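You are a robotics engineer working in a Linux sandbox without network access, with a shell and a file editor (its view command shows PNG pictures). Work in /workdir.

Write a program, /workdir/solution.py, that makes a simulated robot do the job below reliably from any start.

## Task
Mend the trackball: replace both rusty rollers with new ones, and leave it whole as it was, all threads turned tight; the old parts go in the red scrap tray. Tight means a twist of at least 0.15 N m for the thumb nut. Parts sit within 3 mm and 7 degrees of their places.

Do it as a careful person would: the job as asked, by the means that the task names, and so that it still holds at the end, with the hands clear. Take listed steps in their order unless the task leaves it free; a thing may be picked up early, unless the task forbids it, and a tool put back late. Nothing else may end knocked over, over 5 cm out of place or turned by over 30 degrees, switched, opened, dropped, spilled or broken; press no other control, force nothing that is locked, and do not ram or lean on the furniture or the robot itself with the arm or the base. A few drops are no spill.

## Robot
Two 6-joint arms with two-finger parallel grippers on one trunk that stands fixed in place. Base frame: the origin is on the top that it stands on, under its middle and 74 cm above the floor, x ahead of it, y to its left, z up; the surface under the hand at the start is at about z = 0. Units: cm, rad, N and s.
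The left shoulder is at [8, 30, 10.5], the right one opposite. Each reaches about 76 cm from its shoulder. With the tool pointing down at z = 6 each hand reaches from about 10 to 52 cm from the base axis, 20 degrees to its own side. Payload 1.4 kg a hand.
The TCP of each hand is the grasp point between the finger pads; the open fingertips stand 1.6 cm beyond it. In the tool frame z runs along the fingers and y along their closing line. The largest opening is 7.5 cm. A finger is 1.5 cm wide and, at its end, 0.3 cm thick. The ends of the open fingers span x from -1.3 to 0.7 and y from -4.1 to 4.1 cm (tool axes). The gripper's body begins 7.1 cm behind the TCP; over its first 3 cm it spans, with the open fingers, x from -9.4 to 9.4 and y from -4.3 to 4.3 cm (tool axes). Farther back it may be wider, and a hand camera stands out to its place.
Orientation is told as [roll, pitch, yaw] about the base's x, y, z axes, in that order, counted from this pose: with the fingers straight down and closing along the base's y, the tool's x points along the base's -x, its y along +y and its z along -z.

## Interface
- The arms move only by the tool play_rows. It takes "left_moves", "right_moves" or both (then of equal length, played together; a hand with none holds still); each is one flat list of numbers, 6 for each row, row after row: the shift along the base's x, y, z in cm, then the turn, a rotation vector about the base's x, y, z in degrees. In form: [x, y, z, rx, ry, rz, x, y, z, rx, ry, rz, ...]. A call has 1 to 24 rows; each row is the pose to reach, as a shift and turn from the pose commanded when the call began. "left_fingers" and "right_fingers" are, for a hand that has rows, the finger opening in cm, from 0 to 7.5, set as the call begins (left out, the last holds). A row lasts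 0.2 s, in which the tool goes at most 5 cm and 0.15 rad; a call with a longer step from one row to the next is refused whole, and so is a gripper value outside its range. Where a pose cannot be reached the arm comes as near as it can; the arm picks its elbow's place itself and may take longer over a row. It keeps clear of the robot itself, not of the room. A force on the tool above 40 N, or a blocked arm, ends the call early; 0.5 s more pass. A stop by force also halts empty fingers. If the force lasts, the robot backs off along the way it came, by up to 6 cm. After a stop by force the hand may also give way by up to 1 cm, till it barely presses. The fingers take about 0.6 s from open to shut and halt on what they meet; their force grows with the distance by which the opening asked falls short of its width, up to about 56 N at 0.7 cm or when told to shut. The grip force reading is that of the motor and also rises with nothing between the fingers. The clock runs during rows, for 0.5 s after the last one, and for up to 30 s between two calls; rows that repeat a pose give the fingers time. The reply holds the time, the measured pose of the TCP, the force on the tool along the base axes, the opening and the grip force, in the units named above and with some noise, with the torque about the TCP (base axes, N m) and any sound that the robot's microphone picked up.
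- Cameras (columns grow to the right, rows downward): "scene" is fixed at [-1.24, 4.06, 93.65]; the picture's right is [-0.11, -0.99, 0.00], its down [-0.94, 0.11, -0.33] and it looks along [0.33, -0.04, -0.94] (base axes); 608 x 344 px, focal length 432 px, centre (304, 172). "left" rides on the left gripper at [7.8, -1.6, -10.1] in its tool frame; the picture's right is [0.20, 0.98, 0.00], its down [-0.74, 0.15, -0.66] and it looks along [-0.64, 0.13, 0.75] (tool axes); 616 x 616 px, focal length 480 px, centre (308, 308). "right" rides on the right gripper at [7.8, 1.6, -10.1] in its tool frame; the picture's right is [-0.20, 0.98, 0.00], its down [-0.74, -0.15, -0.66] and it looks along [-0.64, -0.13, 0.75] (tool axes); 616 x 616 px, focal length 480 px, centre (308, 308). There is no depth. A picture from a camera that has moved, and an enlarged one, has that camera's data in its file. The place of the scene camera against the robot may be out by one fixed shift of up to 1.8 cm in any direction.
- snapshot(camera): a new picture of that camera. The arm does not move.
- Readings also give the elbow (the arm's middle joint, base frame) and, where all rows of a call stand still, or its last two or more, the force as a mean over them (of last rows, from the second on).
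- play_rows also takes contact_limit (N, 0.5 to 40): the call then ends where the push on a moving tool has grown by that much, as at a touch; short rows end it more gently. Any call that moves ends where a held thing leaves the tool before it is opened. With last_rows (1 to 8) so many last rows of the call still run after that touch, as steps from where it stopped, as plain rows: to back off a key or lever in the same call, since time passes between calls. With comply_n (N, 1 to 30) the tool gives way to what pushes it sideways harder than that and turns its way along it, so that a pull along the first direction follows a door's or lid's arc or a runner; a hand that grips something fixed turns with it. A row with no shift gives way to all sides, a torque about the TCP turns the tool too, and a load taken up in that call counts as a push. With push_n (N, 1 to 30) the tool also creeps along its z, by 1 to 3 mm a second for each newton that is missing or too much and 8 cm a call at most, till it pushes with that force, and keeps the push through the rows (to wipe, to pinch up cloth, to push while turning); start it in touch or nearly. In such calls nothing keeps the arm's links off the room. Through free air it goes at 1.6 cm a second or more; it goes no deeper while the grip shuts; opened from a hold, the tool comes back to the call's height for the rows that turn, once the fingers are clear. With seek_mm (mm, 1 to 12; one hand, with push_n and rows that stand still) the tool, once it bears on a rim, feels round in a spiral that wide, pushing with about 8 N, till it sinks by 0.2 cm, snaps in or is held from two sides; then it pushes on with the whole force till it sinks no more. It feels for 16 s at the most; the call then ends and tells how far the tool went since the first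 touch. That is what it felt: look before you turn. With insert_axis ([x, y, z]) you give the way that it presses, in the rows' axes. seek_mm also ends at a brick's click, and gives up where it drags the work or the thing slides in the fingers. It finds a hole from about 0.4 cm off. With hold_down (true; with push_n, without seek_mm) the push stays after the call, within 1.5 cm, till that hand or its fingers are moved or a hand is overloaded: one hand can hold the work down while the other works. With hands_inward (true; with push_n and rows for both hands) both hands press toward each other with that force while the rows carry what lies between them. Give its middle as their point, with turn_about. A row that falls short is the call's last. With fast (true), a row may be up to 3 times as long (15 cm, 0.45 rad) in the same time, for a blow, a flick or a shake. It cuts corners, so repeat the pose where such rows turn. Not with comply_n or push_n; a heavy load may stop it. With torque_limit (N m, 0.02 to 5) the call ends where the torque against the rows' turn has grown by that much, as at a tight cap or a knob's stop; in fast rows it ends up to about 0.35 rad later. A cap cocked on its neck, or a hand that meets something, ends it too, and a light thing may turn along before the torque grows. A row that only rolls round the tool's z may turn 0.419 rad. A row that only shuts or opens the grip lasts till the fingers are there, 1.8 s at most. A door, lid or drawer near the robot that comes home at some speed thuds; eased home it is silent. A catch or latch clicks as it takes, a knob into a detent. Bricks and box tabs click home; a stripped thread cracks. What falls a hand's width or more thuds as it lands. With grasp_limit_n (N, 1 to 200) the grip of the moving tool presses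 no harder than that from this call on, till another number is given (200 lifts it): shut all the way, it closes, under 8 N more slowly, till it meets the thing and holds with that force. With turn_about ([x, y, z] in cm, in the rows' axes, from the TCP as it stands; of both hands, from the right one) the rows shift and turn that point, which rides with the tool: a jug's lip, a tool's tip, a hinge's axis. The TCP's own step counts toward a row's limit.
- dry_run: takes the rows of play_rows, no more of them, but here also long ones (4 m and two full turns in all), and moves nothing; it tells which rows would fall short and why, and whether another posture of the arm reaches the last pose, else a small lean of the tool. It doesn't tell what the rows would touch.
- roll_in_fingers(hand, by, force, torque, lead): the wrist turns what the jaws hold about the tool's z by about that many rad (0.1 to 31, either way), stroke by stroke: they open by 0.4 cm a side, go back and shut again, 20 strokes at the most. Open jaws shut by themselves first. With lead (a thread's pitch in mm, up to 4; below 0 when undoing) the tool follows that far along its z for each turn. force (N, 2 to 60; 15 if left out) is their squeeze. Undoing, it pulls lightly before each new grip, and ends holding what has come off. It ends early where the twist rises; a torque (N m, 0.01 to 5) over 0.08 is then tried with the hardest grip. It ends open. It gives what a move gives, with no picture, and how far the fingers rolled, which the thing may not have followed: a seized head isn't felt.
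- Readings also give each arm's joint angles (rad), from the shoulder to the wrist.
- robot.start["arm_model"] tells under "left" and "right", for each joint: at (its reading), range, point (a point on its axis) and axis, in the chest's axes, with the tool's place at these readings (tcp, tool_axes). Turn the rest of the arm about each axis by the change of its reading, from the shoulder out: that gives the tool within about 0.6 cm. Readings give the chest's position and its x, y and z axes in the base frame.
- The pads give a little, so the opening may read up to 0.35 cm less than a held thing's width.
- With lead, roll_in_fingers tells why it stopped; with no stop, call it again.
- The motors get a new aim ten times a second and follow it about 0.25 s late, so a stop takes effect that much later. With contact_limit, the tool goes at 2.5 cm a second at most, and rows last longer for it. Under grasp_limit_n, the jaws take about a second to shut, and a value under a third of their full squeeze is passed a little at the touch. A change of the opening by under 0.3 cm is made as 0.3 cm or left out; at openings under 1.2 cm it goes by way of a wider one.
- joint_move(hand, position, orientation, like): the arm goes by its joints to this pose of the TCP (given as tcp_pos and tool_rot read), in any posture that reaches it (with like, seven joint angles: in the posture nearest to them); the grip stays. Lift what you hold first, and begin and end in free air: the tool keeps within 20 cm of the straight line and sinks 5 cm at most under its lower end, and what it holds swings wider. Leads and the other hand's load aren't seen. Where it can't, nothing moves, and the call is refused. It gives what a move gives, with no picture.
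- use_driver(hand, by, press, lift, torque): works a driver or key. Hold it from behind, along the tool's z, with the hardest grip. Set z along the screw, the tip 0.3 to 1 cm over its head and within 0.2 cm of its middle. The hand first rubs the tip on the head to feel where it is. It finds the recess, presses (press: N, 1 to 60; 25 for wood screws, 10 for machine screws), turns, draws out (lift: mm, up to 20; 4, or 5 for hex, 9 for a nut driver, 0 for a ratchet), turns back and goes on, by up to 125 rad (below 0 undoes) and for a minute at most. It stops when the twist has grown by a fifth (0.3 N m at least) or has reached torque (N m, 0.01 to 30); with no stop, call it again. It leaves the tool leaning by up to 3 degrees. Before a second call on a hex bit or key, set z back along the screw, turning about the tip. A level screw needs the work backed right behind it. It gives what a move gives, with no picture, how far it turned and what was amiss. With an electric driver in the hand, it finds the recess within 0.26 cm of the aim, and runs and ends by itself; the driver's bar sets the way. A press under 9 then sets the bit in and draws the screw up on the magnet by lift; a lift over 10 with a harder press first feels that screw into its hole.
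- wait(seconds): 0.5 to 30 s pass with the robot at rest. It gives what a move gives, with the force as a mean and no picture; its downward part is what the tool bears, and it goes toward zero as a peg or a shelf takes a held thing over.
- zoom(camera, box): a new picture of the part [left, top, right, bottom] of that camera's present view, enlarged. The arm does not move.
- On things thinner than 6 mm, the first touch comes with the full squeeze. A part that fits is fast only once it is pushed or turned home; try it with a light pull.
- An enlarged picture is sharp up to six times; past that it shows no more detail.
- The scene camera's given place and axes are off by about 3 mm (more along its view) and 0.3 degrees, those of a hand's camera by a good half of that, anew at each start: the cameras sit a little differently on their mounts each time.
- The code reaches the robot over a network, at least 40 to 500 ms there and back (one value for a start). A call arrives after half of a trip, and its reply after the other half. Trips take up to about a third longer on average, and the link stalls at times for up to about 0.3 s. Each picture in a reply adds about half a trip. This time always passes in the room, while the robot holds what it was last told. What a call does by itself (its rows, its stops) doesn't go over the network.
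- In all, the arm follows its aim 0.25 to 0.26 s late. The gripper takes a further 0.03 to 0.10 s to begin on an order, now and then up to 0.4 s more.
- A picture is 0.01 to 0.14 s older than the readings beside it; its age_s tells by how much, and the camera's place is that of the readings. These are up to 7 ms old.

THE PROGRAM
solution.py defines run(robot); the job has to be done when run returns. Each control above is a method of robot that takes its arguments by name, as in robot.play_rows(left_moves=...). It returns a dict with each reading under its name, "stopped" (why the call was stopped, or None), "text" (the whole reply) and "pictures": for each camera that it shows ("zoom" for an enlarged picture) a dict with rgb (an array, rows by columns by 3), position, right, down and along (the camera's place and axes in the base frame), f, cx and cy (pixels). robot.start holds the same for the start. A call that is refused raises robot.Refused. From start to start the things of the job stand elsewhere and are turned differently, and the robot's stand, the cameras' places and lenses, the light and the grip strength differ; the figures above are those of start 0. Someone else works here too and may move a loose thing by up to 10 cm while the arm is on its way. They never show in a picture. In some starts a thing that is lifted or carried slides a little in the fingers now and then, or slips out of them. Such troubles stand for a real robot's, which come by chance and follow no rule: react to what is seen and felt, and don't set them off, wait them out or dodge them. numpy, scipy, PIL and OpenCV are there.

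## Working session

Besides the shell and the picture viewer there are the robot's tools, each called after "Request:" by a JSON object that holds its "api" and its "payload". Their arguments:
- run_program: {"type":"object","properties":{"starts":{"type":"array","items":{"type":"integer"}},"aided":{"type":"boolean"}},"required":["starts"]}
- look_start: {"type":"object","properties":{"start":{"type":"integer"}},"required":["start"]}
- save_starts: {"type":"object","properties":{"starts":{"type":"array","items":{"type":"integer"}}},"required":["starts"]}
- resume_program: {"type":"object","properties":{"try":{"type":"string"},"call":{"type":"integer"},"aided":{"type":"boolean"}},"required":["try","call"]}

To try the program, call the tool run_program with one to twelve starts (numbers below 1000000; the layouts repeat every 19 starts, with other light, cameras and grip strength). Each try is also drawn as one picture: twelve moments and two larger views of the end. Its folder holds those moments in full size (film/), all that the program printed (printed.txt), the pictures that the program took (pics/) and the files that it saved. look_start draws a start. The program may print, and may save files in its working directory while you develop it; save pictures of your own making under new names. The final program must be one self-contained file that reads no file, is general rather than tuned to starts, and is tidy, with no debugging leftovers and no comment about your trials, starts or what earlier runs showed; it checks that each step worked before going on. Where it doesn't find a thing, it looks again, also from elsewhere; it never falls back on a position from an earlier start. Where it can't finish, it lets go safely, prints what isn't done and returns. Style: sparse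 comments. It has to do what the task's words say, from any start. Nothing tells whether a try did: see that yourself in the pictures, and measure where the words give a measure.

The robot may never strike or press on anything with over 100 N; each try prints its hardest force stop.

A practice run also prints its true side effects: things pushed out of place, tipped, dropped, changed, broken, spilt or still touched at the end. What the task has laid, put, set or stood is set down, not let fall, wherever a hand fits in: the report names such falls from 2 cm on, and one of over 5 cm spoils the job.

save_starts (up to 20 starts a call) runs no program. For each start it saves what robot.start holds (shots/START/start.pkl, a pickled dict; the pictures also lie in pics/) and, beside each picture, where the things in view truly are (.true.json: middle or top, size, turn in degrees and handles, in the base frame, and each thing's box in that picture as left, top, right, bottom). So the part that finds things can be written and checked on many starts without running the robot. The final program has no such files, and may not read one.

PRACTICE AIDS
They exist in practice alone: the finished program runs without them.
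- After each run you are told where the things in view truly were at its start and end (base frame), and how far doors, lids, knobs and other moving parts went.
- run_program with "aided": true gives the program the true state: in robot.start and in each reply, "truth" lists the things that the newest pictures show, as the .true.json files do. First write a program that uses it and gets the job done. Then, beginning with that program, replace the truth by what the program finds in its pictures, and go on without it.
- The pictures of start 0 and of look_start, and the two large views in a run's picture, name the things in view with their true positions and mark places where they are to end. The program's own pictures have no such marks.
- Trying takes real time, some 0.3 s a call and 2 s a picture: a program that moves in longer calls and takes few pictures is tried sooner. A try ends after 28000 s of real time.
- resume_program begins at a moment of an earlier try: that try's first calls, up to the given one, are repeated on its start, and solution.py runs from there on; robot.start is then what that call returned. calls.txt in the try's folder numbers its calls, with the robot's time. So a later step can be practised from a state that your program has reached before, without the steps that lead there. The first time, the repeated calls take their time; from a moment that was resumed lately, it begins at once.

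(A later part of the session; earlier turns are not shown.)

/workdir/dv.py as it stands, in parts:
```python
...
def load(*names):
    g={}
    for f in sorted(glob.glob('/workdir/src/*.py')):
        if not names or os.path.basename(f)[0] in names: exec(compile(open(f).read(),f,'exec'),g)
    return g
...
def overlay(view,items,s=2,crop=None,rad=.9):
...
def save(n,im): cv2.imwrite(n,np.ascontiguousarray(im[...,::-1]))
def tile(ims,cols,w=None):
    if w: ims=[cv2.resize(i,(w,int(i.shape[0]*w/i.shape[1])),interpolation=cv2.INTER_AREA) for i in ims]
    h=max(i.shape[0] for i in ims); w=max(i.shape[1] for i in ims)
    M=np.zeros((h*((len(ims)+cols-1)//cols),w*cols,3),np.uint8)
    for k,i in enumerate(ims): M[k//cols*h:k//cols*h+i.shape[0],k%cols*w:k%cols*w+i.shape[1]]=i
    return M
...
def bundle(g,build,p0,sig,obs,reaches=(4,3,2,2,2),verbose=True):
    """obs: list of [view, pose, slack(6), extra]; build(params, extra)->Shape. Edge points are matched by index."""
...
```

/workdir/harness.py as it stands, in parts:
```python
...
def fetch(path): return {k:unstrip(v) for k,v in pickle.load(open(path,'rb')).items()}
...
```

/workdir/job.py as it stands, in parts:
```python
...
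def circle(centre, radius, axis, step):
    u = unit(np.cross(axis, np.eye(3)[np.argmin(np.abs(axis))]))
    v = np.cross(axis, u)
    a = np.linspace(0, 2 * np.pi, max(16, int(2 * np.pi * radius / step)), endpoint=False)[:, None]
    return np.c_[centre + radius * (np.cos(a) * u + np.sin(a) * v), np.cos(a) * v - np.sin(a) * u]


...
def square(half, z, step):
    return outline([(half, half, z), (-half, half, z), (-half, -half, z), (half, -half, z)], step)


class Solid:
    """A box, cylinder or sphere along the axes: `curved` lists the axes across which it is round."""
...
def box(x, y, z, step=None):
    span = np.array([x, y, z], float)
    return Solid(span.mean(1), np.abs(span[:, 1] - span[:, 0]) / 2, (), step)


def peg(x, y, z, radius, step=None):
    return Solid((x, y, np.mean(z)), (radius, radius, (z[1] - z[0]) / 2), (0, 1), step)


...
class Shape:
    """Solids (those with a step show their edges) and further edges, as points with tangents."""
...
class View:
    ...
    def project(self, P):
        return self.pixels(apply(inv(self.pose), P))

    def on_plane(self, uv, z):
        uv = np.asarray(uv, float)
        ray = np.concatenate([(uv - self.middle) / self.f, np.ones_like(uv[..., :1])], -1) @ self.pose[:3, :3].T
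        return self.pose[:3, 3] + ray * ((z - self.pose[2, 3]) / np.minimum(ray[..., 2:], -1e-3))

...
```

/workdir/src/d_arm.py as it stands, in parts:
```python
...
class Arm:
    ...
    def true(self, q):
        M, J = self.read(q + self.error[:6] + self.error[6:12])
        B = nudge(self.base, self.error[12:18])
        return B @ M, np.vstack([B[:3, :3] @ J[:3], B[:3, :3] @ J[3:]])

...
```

```bash
cd /workdir && cat harness.py exp.py dv.py mont.py solution.py
```

```text
import pickle, numpy as np, cv2, os, sys, time, zlib
import job, dv
np.set_printoptions(precision=2,suppress=True,linewidth=170)
class Rec:
    """Wraps the robot: counts calls, keeps replies."""
    def __init__(s,robot,n=0):
        s.r=robot; s.start=robot.start; s.Refused=robot.Refused; s.n=n; s.log=[]
    def __getattr__(s,name):
        f=getattr(s.r,name)
        def call(**kw):
            s.n+=1
            t=time.time(); r=f(**kw); r['wall']=time.time()-t
            s.log.append((s.n,name,kw,{k:v for k,v in r.items() if k!='pictures'}))
            ex=[l for l in r['text'].split('\n') if not l.startswith(('left_','right_','chest','time')) and 'allow a turn' not in l]
            if name not in('snapshot','zoom') and (ex or r['stopped']): print('   #%d'%s.n,name,r['stopped'],' | '.join(ex)[:400])
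            return r
        return call
    def __reduce__(s): return (int,())
REC=[None]
def keep(tag,**things):
    for t in things.values():
        for v in (t if isinstance(t,(list,tuple)) else [t]):
            if isinstance(v,job.View): v.maps={}
    def strip(v):
        if isinstance(v,job.View):
            return dict(view=1,png=cv2.imencode('.png',v.rgb)[1],f=v.f,middle=v.middle,pose=v.pose.copy(),free=cv2.imencode('.png',v.free)[1],screens=v.screens)
        if isinstance(v,(list,tuple)): return [strip(x) for x in v]
        return v
    pickle.dump({k:strip(v) for k,v in things.items()},open('k%04d_%s.pkl'%(REC[0].n,tag),'wb'))
def unstrip(v):
    if isinstance(v,dict) and 'png' in v:
        P=v['pose']; w=job.View(dict(rgb=cv2.imdecode(v['png'],-1),f=v['f'],cx=v['middle'][0]+.5,cy=v['middle'][1]+.5,position=P[:3,3],right=P[:3,0],down=P[:3,1],along=P[:3,2]))
        w.free=cv2.imdecode(v['free'],-1); w.screens=v['screens']; return w
    if isinstance(v,list): return [unstrip(x) for x in v]
    return v
def fetch(path): return {k:unstrip(v) for k,v in pickle.load(open(path,'rb')).items()}
def checkpoint(name,state):
    pickle.dump((REC[0].n,state),open('cp_%s.pkl'%name,'wb')); print('CHECKPOINT',name,'call',REC[0].n)
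def restore(path,robot):
    n,state=pickle.load(open(path,'rb')); REC[0]=Rec(robot,n); return state
from harness import *
from job import *
def pitched(yaw,pitch): return pointing(yaw,pitch,yaw)
def plan_stroke(a,p):
    o=a.outward(p); best=None
    for pitch in range(0,22,3):
        ys=o+np.arange(-14,15)*.13
        ok=[all(a.solve(frame(np.add(p,(0,0,dz)),pitched(y,rad(pitch))),.04) is not None for dz in (0.8,)) for y in ys]
        i=j=14
        if not ok[14]: continue
        while i>0 and ok[i-1]: i-=1
        while j<28 and ok[j+1]: j+=1
        sc=ys[j]-ys[i]-.06*pitch
        if best is None or sc>best[0]: best=(sc,rad(pitch),ys[i],ys[j])
    return best[1:]
def arc(a,p,pitch,y0,y1,rise=0,step=.13,hold=0,**k):
    n=int(abs(y1-y0)/step)+1; path=[a.q]
    for i in range(1,n+1):
        path.append(a.invert(frame(np.add(p,(0,0,rise*i/n)),pitched(y0+(y1-y0)*i/n,pitch)),path[-1],a.true))
    return a.follow([a.q]*hold+path[1:],learn=False,**k)
def see(a,S,tag='see'):
    v=a.look(); t0=a.tool; f=a.sight(v,S); keep(tag,view=v,q=a.q,way=a.way,hand=a.hand,tool=a.tool)
    print('sight',f and ('%.2f'%f.quality,f.count),'moved',gap(a.tool,t0)*np.r_[1,1,1,57,57,57]); return v
def ft(a): return 'F %s T %s w %s g %s'%(a.reply[a.hand+'_wrist_force'],a.reply[a.hand+'_ft_torque'],a.width,a.reply[a.hand+'_gripper_force'])
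BARS=[box((-.8*s,3.15*s),(4.25*s,5.15*s),(6.3,7.3),.25) for s in (1,-1)]
COVER=Shape([box((-6.4,6.4),(-6.4,6.4),(4,6.3),.35)]+BARS,[circle((0,0,6.3),2.75,Z,.3)])
def up(M,z): return nudge(M,np.r_[0,0,z,0,0,0])
def resume(path,robot):
    arms=restore('/workdir/runs/'+path,robot)
    for a in arms.values(): a.robot=REC[0]
    return arms,REC[0]
import pickle,glob,json,time,sys,os
def load(*names):
    g={}
    for f in sorted(glob.glob('/workdir/src/*.py')):
        if not names or os.path.basename(f)[0] in names: exec(compile(open(f).read(),f,'exec'),g)
    return g
import cv2, numpy as np
def overlay(view,items,s=2,crop=None,rad=.9):
    im=cv2.resize(view.rgb,None,fx=s,fy=s,interpolation=cv2.INTER_CUBIC)
    cols=[(0,255,0),(255,0,255),(255,255,0),(0,255,255),(255,0,0)]
    for k,(shape,M) in enumerate(items):
        E=view.edges(shape,M)
        for u in view.project(E[:,:3]@M[:3,:3].T+M[:3,3]):
            cv2.circle(im,tuple(((u+.5)*s*16-8).astype(int)),int(16*rad),cols[k%5],-1,cv2.LINE_AA,4)
    cs,_=cv2.findContours(cv2.resize(1-view.free,None,fx=s,fy=s,interpolation=cv2.INTER_NEAREST),cv2.RETR_LIST,cv2.CHAIN_APPROX_NONE)
    cv2.drawContours(im,cs,-1,(255,0,0),1)
    if crop is not None: im=im[int(crop[1]*s):int(crop[3]*s),int(crop[0]*s):int(crop[2]*s)]
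    return im
def save(n,im): cv2.imwrite(n,np.ascontiguousarray(im[...,::-1]))
def tile(ims,cols,w=None):
    if w: ims=[cv2.resize(i,(w,int(i.shape[0]*w/i.shape[1])),interpolation=cv2.INTER_AREA) for i in ims]
    h=max(i.shape[0] for i in ims); w=max(i.shape[1] for i in ims)
    M=np.zeros((h*((len(ims)+cols-1)//cols),w*cols,3),np.uint8)
    for k,i in enumerate(ims): M[k//cols*h:k//cols*h+i.shape[0],k%cols*w:k%cols*w+i.shape[1]]=i
    return M
def label(im,t):
    im=np.ascontiguousarray(im); cv2.putText(im,t,(4,16),cv2.FONT_HERSHEY_SIMPLEX,.5,(0,0,0),3); cv2.putText(im,t,(4,16),cv2.FONT_HERSHEY_SIMPLEX,.5,(255,255,0),1); return im
np.set_printoptions(precision=2,suppress=True,linewidth=170)
def plot(series,w=560,h=170,title=''):
    im=np.full((h,w,3),255,np.uint8); cols=[(0,0,0),(220,0,0),(0,140,0),(0,0,220),(200,0,200),(0,160,160)]
    lo=min(np.min(s) for s in series); hi=max(np.max(s) for s in series)+1e-9
    for k,s in enumerate(series):
        P=np.c_[np.linspace(5,w-5,len(s)),h-5-(np.array(s)-lo)/(hi-lo)*(h-25)].astype(np.int32)
        cv2.polylines(im,[P],False,cols[k%6],1,cv2.LINE_AA)
        for p in P: cv2.circle(im,tuple(p),2,cols[k%6],-1)
    cv2.putText(im,'%s [%.3g, %.3g]'%(title,lo,hi),(4,14),cv2.FONT_HERSHEY_SIMPLEX,.45,(0,0,0),1); return im
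def bundle(g,build,p0,sig,obs,reaches=(4,3,2,2,2),verbose=True):
    """obs: list of [view, pose, slack(6), extra]; build(params, extra)->Shape. Edge points are matched by index."""
    nudge,apply,inv=g['nudge'],g['apply'],np.linalg.inv
    names=list(p0); p=np.array([p0[k] for k in names],float); P0=p.copy(); s=np.array([sig.get(k,.1) if isinstance(sig,dict) else sig for k in names])
    G0=[o[1].copy() for o in obs]; U=[np.zeros(6) for o in obs]
    def alledges(sh,eye): return np.vstack(sh.lines+[e for so in sh.solids if so.step for e in so.edges(eye)])
    for reach in reaches:
        S=np.diag(1/s**2); b=-(p-P0)/s**2; keep=[]; qs=[]
        for i,o in enumerate(obs):
            v,M,sl,ex=o; eye=apply(inv(M),v.pose[:3,3]); sh=build(dict(zip(names,p)),ex); E=alledges(sh,eye)
            ok=v.shows(v.project(apply(M,E[:,:3])))
            if sh.solids: ok&=~sh.hides(eye,E[:,:3])
            for other,N in v.screens: ok&=~other.hides(apply(inv(N),v.pose[:3,3]),apply(inv(N)@M,E[:,:3]))
            if ok.sum()<5: keep.append(None); continue
            uv,n=v.normals(E[ok],M); d,w=v.offsets(uv,n,reach); qs.append(np.mean(w*np.exp(-.5*(d/1.2)**2)))
            Jp=[]
            for k in range(len(p)):
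                for eps in (1e-5,-1e-5):
                    pp=p.copy(); pp[k]+=eps; E2=alledges(build(dict(zip(names,pp)),ex),eye)
                    if len(E2)==len(E): break
                Jp.append(((v.project(apply(M,E2[ok,:3]))-uv)*n).sum(1)/eps if len(E2)==len(E) else 0*d)
            Jp=np.array(Jp).T
            Jx=np.array([((v.project(apply(nudge(M,np.eye(6)[k]*1e-5),E[ok,:3]))-uv)*n).sum(1)/1e-5*sl[k] for k in range(6)]).T
            k=.5*w/(1+(d/(.5*reach))**2)**2
            A=Jx.T@(Jx*k[:,None])+np.eye(6); B=Jx.T@(Jp*k[:,None]); c=Jx.T@(k*d)-U[i]; Ai=inv(A)
            S+=Jp.T@(Jp*k[:,None])-B.T@Ai@B; b+=Jp.T@(k*d)-B.T@Ai@c; keep.append((Ai,B,c))
        dp=np.linalg.solve(S,b); p+=dp
        for i,o in enumerate(obs):
            if keep[i]: Ai,B,c=keep[i]; U[i]+=Ai@(c-B@dp); o[1]=nudge(G0[i],U[i]*o[2])
    sd=np.sqrt(np.diag(inv(S)))
    if verbose: print('quality %.3f'%np.mean(qs),', '.join('%s=%.3f(%.3f)'%(k,a,b) for k,a,b in zip(names,p,sd)))
    return dict(zip(names,p)),[u*o[2] for u,o in zip(U,obs)]
import sys
from PIL import Image, ImageDraw
# usage: mont.py out cols width files...
out,cols,w=sys.argv[1],int(sys.argv[2]),int(sys.argv[3]); fs=sys.argv[4:]
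ims=[Image.open(f).convert('RGB') for f in fs]
ims=[im.resize((w,int(im.height*w/im.width)),Image.LANCZOS) for im in ims]
rows=[ims[i:i+cols] for i in range(0,len(ims),cols)]
H=sum(max(i.height for i in r) for r in rows)
M=Image.new('RGB',(w*cols,H)); y=0; k=0; D=ImageDraw.Draw(M)
for r in rows:
    for j,im in enumerate(r):
        M.paste(im,(j*w,y)); D.text((j*w+3,y+2),fs[k].split('/')[-1][:-4],fill=(255,255,0)); k+=1
    y+=max(i.height for i in r)
M.save(out)
import sys; sys.path.insert(0,'/workdir')
from exp import *
def run(robot):
    arms,R=resume('007_start11/cp_nutsoff.pkl',robot)
    a=arms['left']; S=closed_case(())+Shape(BARS)
    G=frame((.2,4.7,7.98),pitched(0,rad(12))); print([a.solve(up(G,z)) is not None for z in (0,2,4,5,6)])
    a.swing(up(G,5),opening=2.4); a.slide(up(G,1.8)); see(a,S); a.settle(up(G,1.8)); a.slide(G,.7); print(a.settle(G)); see(a,S)
    a.grip(0); print(ft(a)); T0=a.tool; held=inv(T0)
    for z in (.5,1.2,5):
        a.slide(up(T0,z),1.); print(gap(up(T0,z),a.tool),ft(a))
        v=a.look(); f=Fit([v],COVER,a.tool@held,np.r_[[.2]*3,[.03]*3]).search(); print('cover',f.quality,gap(f.pose,a.tool@held)*np.r_[1,1,1,57,57,57]); keep('cover',view=v,pose=f.pose)
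    held=inv(a.tool)@f.pose
    P=flat(0,22,5)@inv(held); a.slide(P); 
    P=flat(0,22,-2.6)@inv(held); a.slide(up(P,1.5)); a.slide(P,.7); print(gap(P,a.tool),ft(a)); a.grip(2.4); keep('put',view=a.look())
    a.slide(up(P,9)); 
    S=Shape([box((-6.4,6.4),(-6.4,6.4),(1.4,4.0),.35),Solid((0,0,BALL_Z),[BALL_R]*3,(0,1,2),.3)])
    o=a.outward((0,0)); u=np.array([np.cos(o),np.sin(o),0])
    for back,z,yaw in ((4,15,0),(2,13,.8),(2,13,-.8),(0,11,1.5),(0,11,-1.5)):
        a.swing(a.upright(-back*u+Z*z,o+yaw,2),opening=7.5); see(a,S,'open')
    a.swing(a.upright((4,12,11),0)); see(a,S,'ring')
    a.swing(a.upright((4,12,11),1)); see(a,S,'ring')
    a.swing(a.upright((-6,24,15),0)); 
    keep('scene',view=View(R.zoom(camera='scene',box=[270,110,400,250])['pictures']['zoom']))
    checkpoint('open',arms)
```

```bash
cd /workdir && ls runs/008_start11 runs/008_start11/pics | head -80; cat > t6.py <<'E'
from exp import *
import glob
ims=[]
for f in sorted(glob.glob('runs/008_start11/k*_open.pkl')):
    v=fetch(f)['view']; c=v.project([0,0,3.6]); print(f,c)
    x0,y0=int(max(c[0]-200,0)),int(max(c[1]-170,0))
    ims.append(cv2.resize(v.rgb[y0:y0+340,x0:x0+400],None,fx=2,fy=2,interpolation=cv2.INTER_CUBIC))
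dv.save('v/open.png',dv.tile(ims[1:5],2))
E
python t6.py
```

```text
runs/008_start11:
calls.txt
cp_open.pkl
film
film.png
k0159_see.pkl
k0168_see.pkl
k0171_cover.pkl
k0173_cover.pkl
k0175_cover.pkl
k0180_put.pkl
k0183_open.pkl
k0185_open.pkl
k0187_open.pkl
k0189_open.pkl
k0191_open.pkl
k0193_ring.pkl
k0195_ring.pkl
k0197_scene.pkl
pics
printed.txt
solution.py

runs/008_start11/pics:
191_left.json
191_left.png
201_left.json
201_left.png
204_left.json
204_left.png
206_left.json
206_left.png
208_left.json
208_left.png
214_left.json
214_left.png
217_left.json
217_left.png
219_left.json
219_left.png
221_left.json
221_left.png
224_left.json
224_left.png
226_left.json
226_left.png
228_left.json
228_left.png
230_left.json
230_left.png
233_zoom.json
233_zoom.png
runs/008_start11/k0183_open.pkl [300.55 178.94]
runs/008_start11/k0185_open.pkl [289.25 155.28]
runs/008_start11/k0187_open.pkl [327.35 181.15]
runs/008_start11/k0189_open.pkl [315.06 172.36]
runs/008_start11/k0191_open.pkl [298.15 168.8 ]
```

View /workdir/v/open.png

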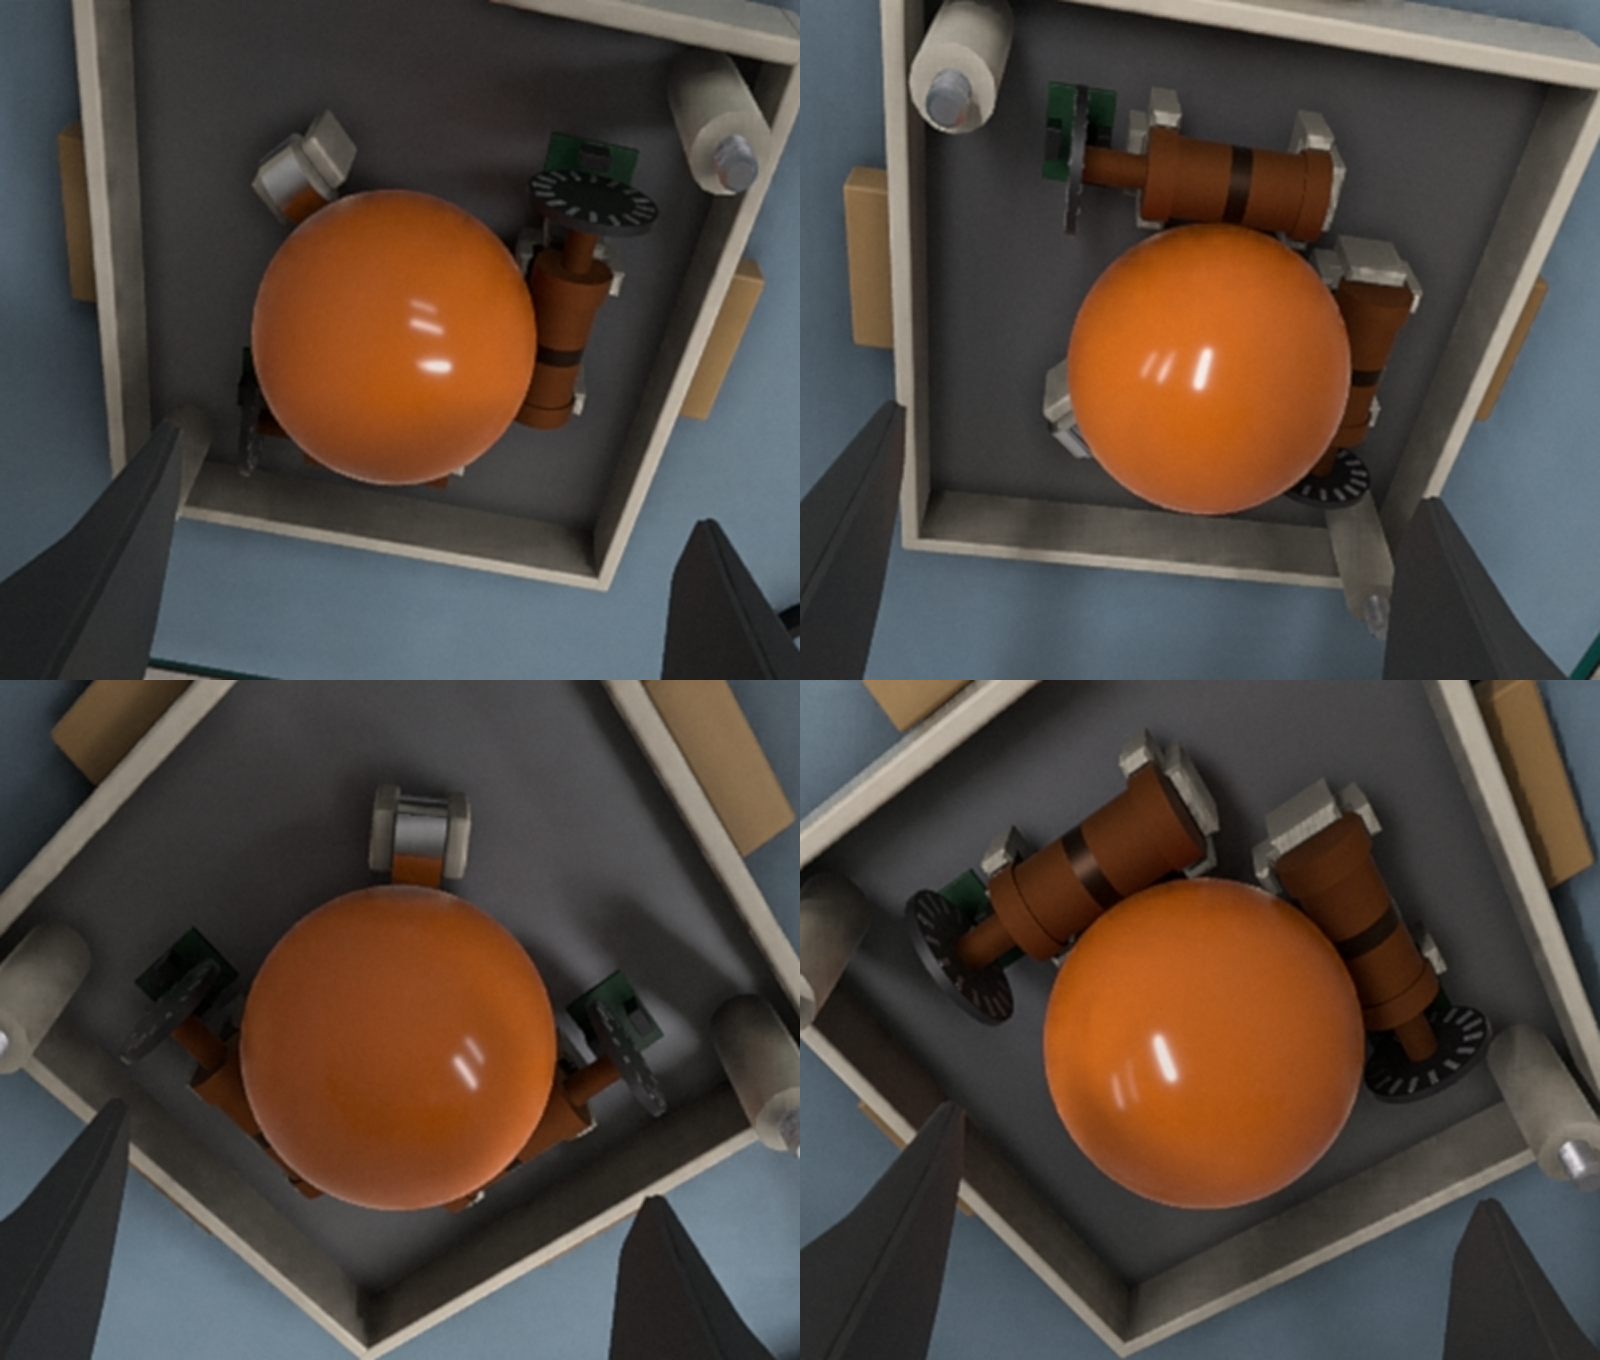

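```bash
cd /workdir && cat > t6.py <<'E'
from exp import *
import glob,job
g=vars(job)
vs=[fetch(f)['view'] for f in sorted(glob.glob('runs/008_start11/k*_open.pkl'))]
def ringx(x,r,c,ax): return circle(np.array(c,float)+np.eye(3)[ax]*x,r,np.eye(3)[ax],.15)
def rodat(c,ax,x,r,step=.15):
    cen=np.array(c,float); cen[ax]+=np.mean(x); h=np.full(3,r); h[ax]=(x[1]-x[0])/2
    return Solid(cen,h,[k for k in range(3) if k!=ax],step)
def build(p,ex):
    S=[Solid((0,0,p['bz']),[p['br']]*3,(0,1,2),.25)]
    h,i=p['half'],p['inner']
    S+=[box((-h,h),(s*i,s*h),(1.4,p['rim'])) for s in(1,-1)]+[box((s*i,s*h),(-h,h),(1.4,p['rim'])) for s in(1,-1)]
    L=[square(h,p['rim'],.35),square(i,p['rim'],.35),square(i,p['floor'],.35),square(h,1.4,.35)]
    for s in (1,-1):
        S+=[peg(s*p['st'],-s*p['st'],(p['floor'],p['pz']),p['pr'],.2),peg(s*p['st'],-s*p['st'],(p['pz'],p['sz']),p['sr'],.12)]
    for c,ax in (((p['ro'],0,p['rz']),1),((0,p['ro'],p['rz']),0)):
        S+=[rodat(c,ax,(-p['c0'],p['c0']),p['r']),rodat(c,ax,(p['c0'],p['c1']),p['cr']),rodat(c,ax,(-p['c1'],-p['c0']),p['cr']),
            rodat(c,ax,(p['d1'],-p['c1']),p['nr']),rodat(c,ax,(p['d0'],p['d1']),p['dr'])]
    return Shape(S,L)
p0=dict(bz=4.92,br=2.85,half=6.4,inner=6.1,rim=4,floor=1.7,st=5,pz=6,pr=.72,sz=6.9,sr=.3,ro=3.35,rz=3.6,c0=1.15,c1=1.65,r=.75,cr=.8,nr=.3,d0=-3.1,d1=-2.95,dr=1.3)
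sig={k:.15 for k in p0}; sig.update(half=.002,st=.02)
obs=[[v,np.eye(4),np.r_[[.1]*3,[.01]*3],None] for v in vs]
p,U=dv.bundle(g,build,p0,sig,obs,(6,5,4,3,3,2,2))
print(np.array(U)*[1,1,1,57,57,57])
ims=[]
for v,o in list(zip(vs,obs))[1:]:
    c=v.project([0,0,3.6]); x0,y0=int(max(c[0]-200,0)),int(max(c[1]-170,0))
    ims.append(dv.overlay(v,[(build(p,None),o[1])],2,(x0,y0,x0+400,y0+340)))
dv.save('v/open.png',dv.tile(ims,2))
E
python t6.py; python mont.py v/ring.png 3 520 runs/008_start11/pics/228_left.png runs/008_start11/pics/230_left.png runs/008_start11/pics/233_zoom.png
```

```text
quality 0.713 bz=4.907(0.034), br=2.871(0.004), half=6.400(0.002), inner=6.015(0.004), rim=3.959(0.033), floor=1.999(0.034), st=5.010(0.004), pz=5.920(0.035), pr=0.662(0.003), sz=6.786(0.037), sr=0.289(0.004), ro=3.345(0.004), rz=3.600(0.033), c0=1.203(0.006), c1=1.703(0.005), r=0.684(0.005), cr=0.799(0.005), nr=0.300(0.007), d0=-3.116(0.005), d1=-2.909(0.006), dr=1.286(0.006)
[[-0.   -0.    0.03  0.03  0.12  0.08]
 [-0.01  0.01  0.05  0.14  0.28  0.27]
 [-0.    0.03  0.06  0.3   0.14  0.07]
 [-0.01  0.02  0.03  0.28  0.35  0.31]
 [-0.01  0.02  0.06  0.4   0.19 -0.03]]
```

View /workdir/v/open.png

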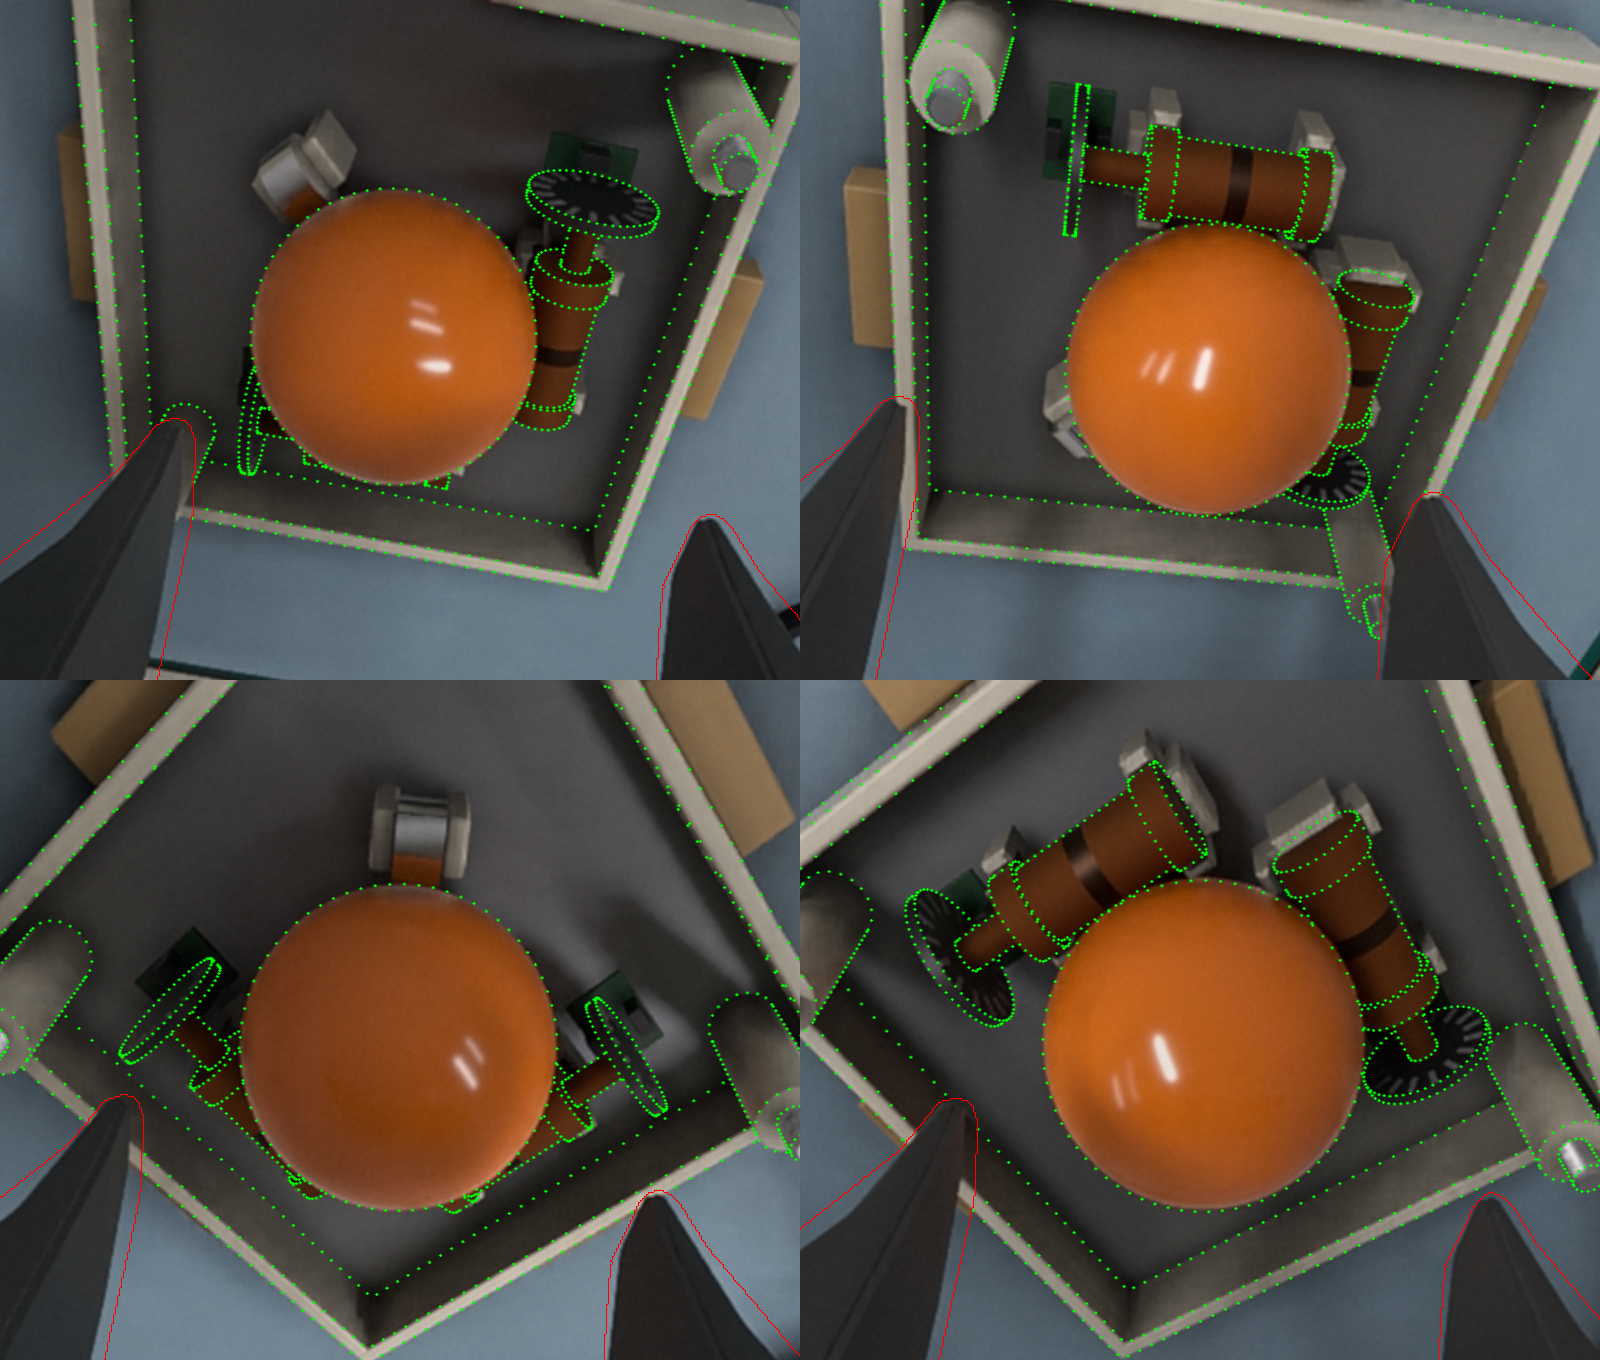

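View /workdir/v/ring.png

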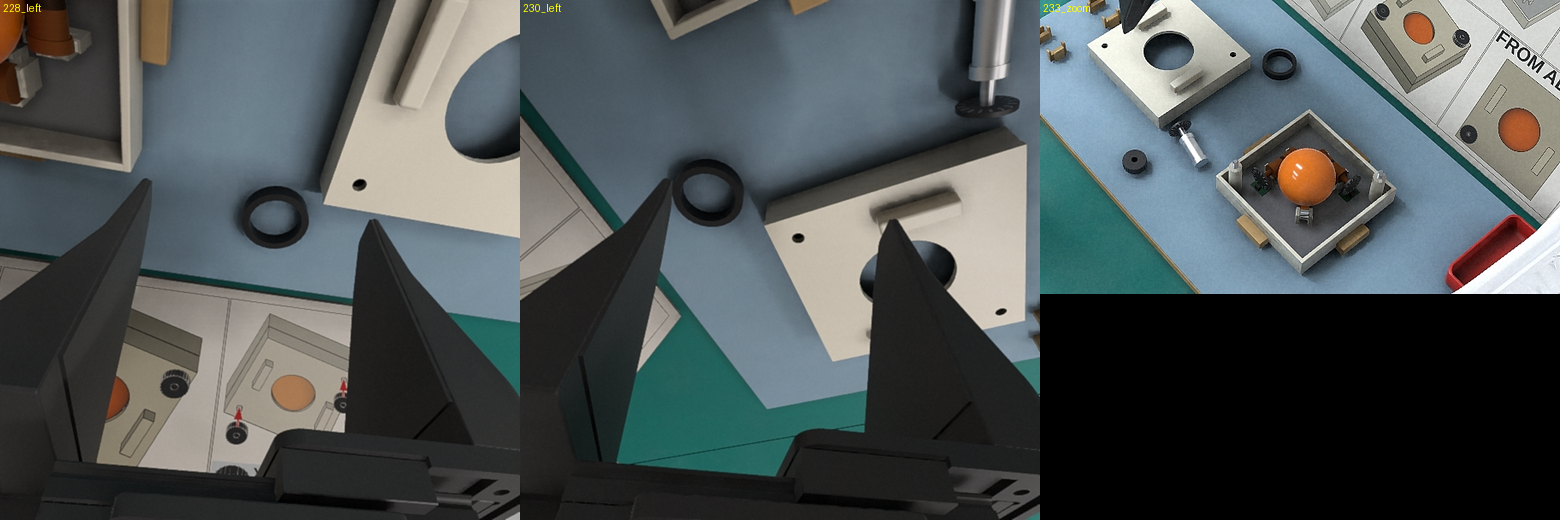

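```bash
cd /workdir && cat > t7.py <<'E'
from exp import *
import glob,job
g=vars(job)
vs=[fetch(f)['view'] for f in sorted(glob.glob('runs/008_start11/k*_ring.pkl'))]
print(vs[0].on_plane([275*616/520,217*616/520],2.2),vs[1].on_plane([188*616/520,193*616/520],2.2))
c=vs[0].on_plane([275*616/520,217*616/520],2.2)
def build(p,ex):
    return Shape([peg(p['x'],p['y'],(1.4,p['z']),p['r'],.15)],[circle((p['x'],p['y'],p['z']),p['ri'],Z,.15)])
p0=dict(x=c[0],y=c[1],z=2.2,r=1.7,ri=1.3)
obs=[[v,np.eye(4),np.r_[[.15,.15,.05],[.002]*3],None] for v in vs]
p,U=dv.bundle(g,build,p0,.3,obs,(12,8,6,5,4,3,3,2,2))
print(np.array(U)*[1,1,1,57,57,57])
ims=[]
for v,o in list(zip(vs,obs)):
    c=v.project([p['x'],p['y'],2]); x0,y0=int(max(c[0]-70,0)),int(max(c[1]-70,0))
    ims.append(dv.overlay(v,[(build(p,None),o[1])],4,(x0,y0,x0+140,y0+140)))
dv.save('v/ring.png',dv.tile(ims,2))
E
python t7.py; python - <<'E'
import json
d=json.load(open('/workdir/shots/11/pics/000_scene.true.json')) if False else None
import glob
print(glob.glob('/workdir/shots/11/*'))
E
```

```text
[ 8.75 13.98  2.2 ] [ 8.89 13.75  2.2 ]
quality 0.455 x=8.851(0.105), y=13.985(0.102), z=2.164(0.041), r=1.711(0.014), ri=1.257(0.014)
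[[ 0.04  0.01  0.01  0.    0.   -0.  ]
 [-0.01 -0.01 -0.   -0.    0.    0.  ]]
['/workdir/shots/11/start.pkl', '/workdir/shots/11/pics']
```

View /workdir/v/ring.png

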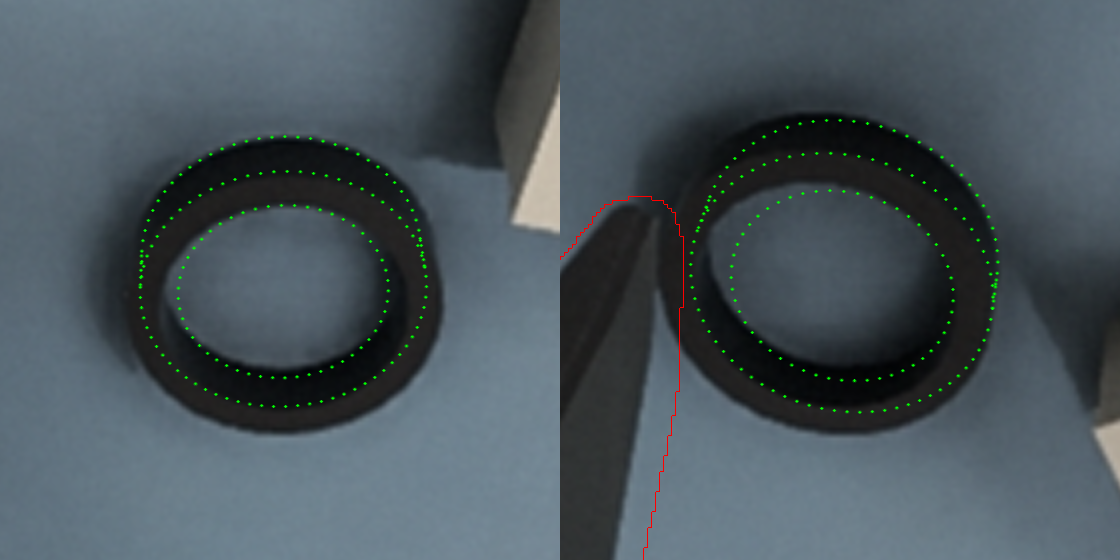

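```bash
cd /workdir && sed -i 's/p0=dict(x=c\[0\],y=c\[1\],z=2.2,r=1.7,ri=1.3)/p0=dict(x=8.95,y=13.95,z=2.3,r=1.9,ri=1.48)/; s/(12,8,6,5,4,3,3,2,2)/(6,5,4,3,3,2,2)/' t7.py && python t7.py; ls shots/11/pics; python - <<'E'
import json,glob
for f in glob.glob('/workdir/shots/11/pics/*scene.true.json'):
    print(json.dumps(json.load(open(f)))[:3000])
E
```

```text
[ 8.75 13.98  2.2 ] [ 8.89 13.75  2.2 ]
quality 0.781 x=9.048(0.104), y=14.021(0.102), z=2.245(0.028), r=1.890(0.009), ri=1.487(0.009)
[[ 0.02  0.03  0.01  0.03 -0.02 -0.  ]
 [ 0.   -0.01 -0.01 -0.02  0.02 -0.  ]]
000_left.json
000_left.png
000_left.true.json
000_right.json
000_right.png
000_right.true.json
000_scene.json
000_scene.png
000_scene.true.json
{"time_s": 0.0, "things": [{"name": "new roller", "centre": [30.8, 9.2, 2.4], "size": [4.8, 2.6, 2.6], "yaw": 80.0, "tilt": 13, "foot_top_z": [0.7, 4.2], "box": [273, 167, 291, 190]}, {"name": "new roller", "centre": [20.1, -15.6, 1.8], "size": [4.8, 2.6, 2.6], "yaw": 132.0, "tilt": 57, "foot_top_z": [-0.5, 4.0], "box": [307, 288, 334, 302]}, {"name": "ball", "centre": [36.3, -2.4, 4.9], "size": [5.7, 5.7, 5.7], "yaw": -90.0, "tilt": 1, "foot_top_z": [1.9, 7.8], "box": [325, 180, 352, 202]}, {"name": "trackball cover", "centre": [36.3, -2.4, 5.7], "size": [12.8, 12.8, 3.4], "yaw": -90.0, "tilt": 0, "foot_top_z": [4.0, 7.4], "box": [295, 155, 383, 235]}, {"name": "thumb nut", "centre": [31.3, 2.6, 6.9], "size": [2.4, 2.4, 1.2], "yaw": -90.0, "tilt": 0, "foot_top_z": [6.3, 7.5], "box": [298, 180, 311, 192]}, {"name": "thumb nut", "centre": [41.3, -7.4, 6.9], "size": [2.4, 2.4, 1.2], "yaw": -90.0, "tilt": 0, "foot_top_z": [6.3, 7.5], "box": [367, 185, 380, 198]}, {"name": "red scrap tray", "top": [44.8, -25.4, 1.8], "size": [14.0, 9.0], "yaw": 90.0}, {"name": "scrap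 tray", "centre": [44.8, -25.4, 2.7], "size": [15.0, 10.0, 2.5], "yaw": -90.0, "tilt": 0, "foot_top_z": [1.4, 3.9], "box": [419, 212, 490, 296]}, {"name": "monitor plug", "centre": [35.1, 45.3, 0.6], "size": [1.2, 1.2, 5.0], "yaw": -90.0, "tilt": 90, "foot_top_z": [0.0, 1.2], "box": [200, 80, 217, 90]}, {"name": "monitor plug", "centre": [35.1, 49.5, 0.6], "size": [1.2, 1.2, 5.0], "yaw": -90.0, "tilt": 90, "foot_top_z": [0.0, 1.2], "box": [191, 71, 208, 81]}, {"name": "patch lead", "centre": [25.5, 47.5, 0.3], "corners": [[20.1, 49.4, 0.2], [19.9, 45.9, 0.2], [32.7, 45.3, 0.6], [32.7, 49.5, 0.6]], "top_z": 0.6, "box": [157, 80, 201, 113]}, {"name": "phono plug", "centre": [34.8, 52.3, 0.6], "size": [1.2, 1.2, 4.5], "yaw": -90.0, "tilt": 90, "foot_top_z": [0.0, 1.2], "box": [186, 66, 200, 75]}, {"name": "trackball base", "centre": [36.3, -2.4, 4.2], "size": [12.8, 12.8, 5.5], "yaw": -90.0, "tilt": 0, "foot_top_z": [1.4, 6.9], "box": [295, 191, 381, 240]}, {"name": "phono plug", "centre": [34.8, 56.5, 0.6], "size": [1.2, 1.2, 4.5], "yaw": -90.0, "tilt": 90, "foot_top_z": [0.0, 1.2], "box": [177, 57, 192, 66]}, {"name": "trackball project board", "centre": [36.3, -2.4, 1.6], "size": [74.0, 30.0, 3.2], "yaw": -90.0, "tilt": 0, "foot_top_z": [0.0, 3.2], "box": [185, 77, 523, 344]}, {"name": "patch lead", "centre": [25.5, 54.4, 0.3], "corners": [[19.8, 56.0, 0.2], [19.6, 52.7, 0.2], [32.7, 52.3, 0.6], [32.7, 56.5, 0.6]], "top_z": 0.6, "box": [162, 65, 186, 89]}]}
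```

View /workdir/v/ring.png

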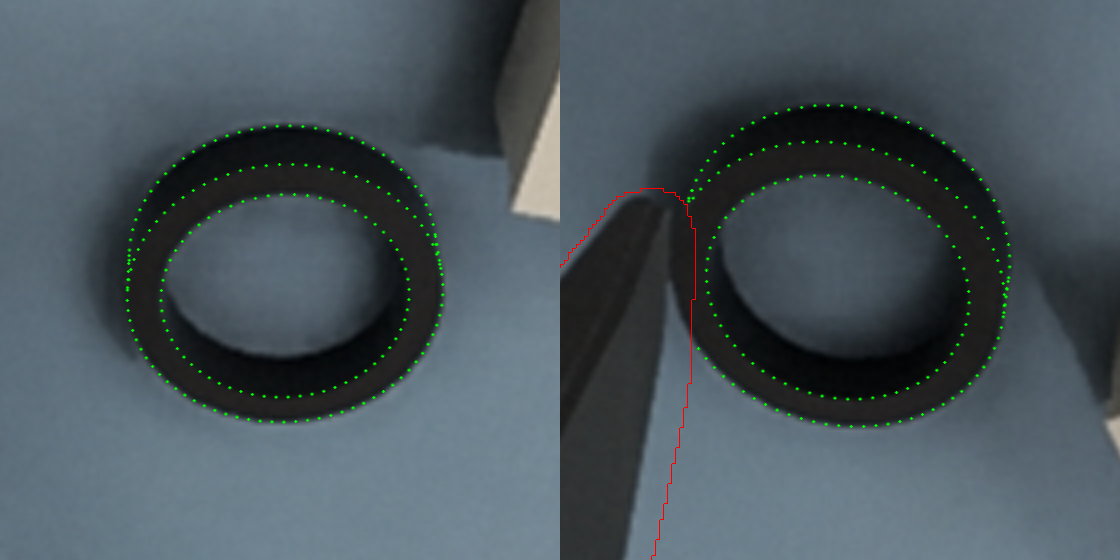

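```bash
cd /workdir && python - <<'E'
import json,glob,numpy as np
for s in range(19):
    T={}
    for f in sorted(glob.glob(f'shots/{s}/pics/*.true.json')):
        for t in json.load(open(f))['things']:
            T[(t['name'],tuple(t.get('centre',t.get('top',()))))]=t
    c=[k[1] for k in T if k[0]=='trackball base'][0]
    out=[]
    for k,t in T.items():
        if k[0]=='new roller': out.append('W(%5.1f,%5.1f,%3.1f) yaw%5d tilt%3d'%(k[1][0]-c[0],k[1][1]-c[1],k[1][2],t['yaw'],t['tilt']))
    tr=[ 'tray W(%5.1f,%5.1f,%3.1f) %d t%d'%(k[1][0]-c[0],k[1][1]-c[1],k[1][2],t['yaw'],t['tilt']) for k,t in T.items() if k[0]=='scrap tray']
    print('%2d'%s,c[:2],' | '.join(out+tr))
E
python mont.py v/scenes.png 4 500 $(for s in 0 1 2 3 4 5 6 7 8 9 10 11 12 13 14 15 16 17 18; do echo shots/$s/pics/000_scene.png; done)
```

```text
 0 (36.3, 2.6) W(-10.1, 11.5,2.4) yaw    5 tilt 13 | W( -1.9,-27.2,2.4) yaw  -56 tilt 13 | tray W(-14.1,-27.1,2.7) -48 t0
 1 (31.3, 7.6) W(-10.0,-27.1,2.5) yaw -147 tilt  7 | W(-12.3, -7.4,2.4) yaw  -11 tilt 13 | tray W(  8.5,-23.0,2.7) -90 t0
 2 (31.3, 7.6) W(  9.9, -5.3,2.4) yaw   99 tilt 13 | W(-22.0,-13.0,1.1) yaw -143 tilt 35 | tray W(  8.5,-23.0,2.7) -90 t0
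 3 (36.3, 2.6) W(-12.5, -1.0,2.4) yaw   78 tilt 13 | W(-10.8,-29.3,2.4) yaw  -58 tilt 13 | tray W(  8.5,-23.0,2.7) -90 t0
 4 (31.3, 7.6) W(-14.0,-16.3,2.4) yaw -104 tilt 13 | W( -1.9,-10.2,2.4) yaw -148 tilt 13 | tray W(  6.9,-22.2,2.7) -81 t0
 5 (31.3, -2.4) W( 10.3, -1.5,2.4) yaw  112 tilt 13 | W(  3.5,-11.1,2.5) yaw   94 tilt  6 | tray W(  8.5,-23.0,2.7) -90 t0
 6 (31.3, 7.6) W(-12.4,  6.8,2.4) yaw  143 tilt 13 | W( -6.7,-22.4,2.5) yaw  -76 tilt158 | tray W(  8.5,-23.0,2.7) -90 t0
 7 (31.3, 7.6) W(-12.6, -0.8,2.4) yaw  152 tilt 13 | W(-10.1,  6.9,2.4) yaw  106 tilt 13 | tray W(  8.5,-23.0,2.7) -90 t0
 8 (31.3, 7.6) W(-12.9,-28.5,2.4) yaw -141 tilt 13 | W(-13.0, -1.2,2.4) yaw -130 tilt 13 | tray W(  6.7,-21.3,2.7) -79 t0
 9 (31.3, 7.6) W( -7.1,-17.7,2.5) yaw -133 tilt 24 | W(-14.1,  4.2,2.2) yaw -162 tilt 11 | tray W(  8.5,-23.0,2.7) -90 t0
10 (36.3, 7.6) W(-13.8, -1.5,2.3) yaw  -23 tilt 18 | W(-20.3,-19.8,1.1) yaw -127 tilt110 | tray W(  8.5,-23.0,2.7) -90 t0
11 (36.3, -2.4) W( -5.5, 11.6,2.4) yaw   80 tilt 13 | W(-16.2,-13.2,1.8) yaw  132 tilt 57 | tray W(  8.5,-23.0,2.7) -90 t0
12 (36.3, 2.6) W(-16.2,-16.2,1.8) yaw -136 tilt 41 | W( -5.9,-29.7,2.4) yaw  155 tilt 13 | tray W(  5.8,-18.1,2.7) 100 t0
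13 (36.3, 7.6) W(-16.9,-15.0,1.7) yaw -138 tilt 36 | W(-12.1,-25.5,2.4) yaw  -14 tilt 13 | tray W(  8.5,-23.0,2.7) -90 t0
14 (36.3, 7.6) W(-14.2,-21.6,2.4) yaw -101 tilt 13 | W( -5.0,-15.8,2.4) yaw   51 tilt 13 | tray W(  8.5,-23.0,2.7) -90 t0
15 (31.3, 7.6) W(  1.6, 11.0,2.4) yaw  -33 tilt 13 | W(-19.7,  0.6,1.1) yaw -146 tilt 59 | tray W(  8.5,-23.0,2.7) -90 t0
16 (36.3, -2.4) W(-16.5, -4.4,1.8) yaw  150 tilt 17 | W( -4.1,-26.5,2.4) yaw  -41 tilt 13 | tray W(  7.6,-22.4,2.7) 103 t0
17 (36.3, 7.6) W(-11.6, -5.5,2.4) yaw   42 tilt 13 | tray W(  8.5,-23.0,2.7) -90 t0
18 (31.3, 7.6) W(-13.7, -0.6,2.2) yaw  168 tilt169 | W(  1.1,-10.6,2.4) yaw   -4 tilt 13 | tray W( -1.5,-29.2,2.7) -1 t0
```

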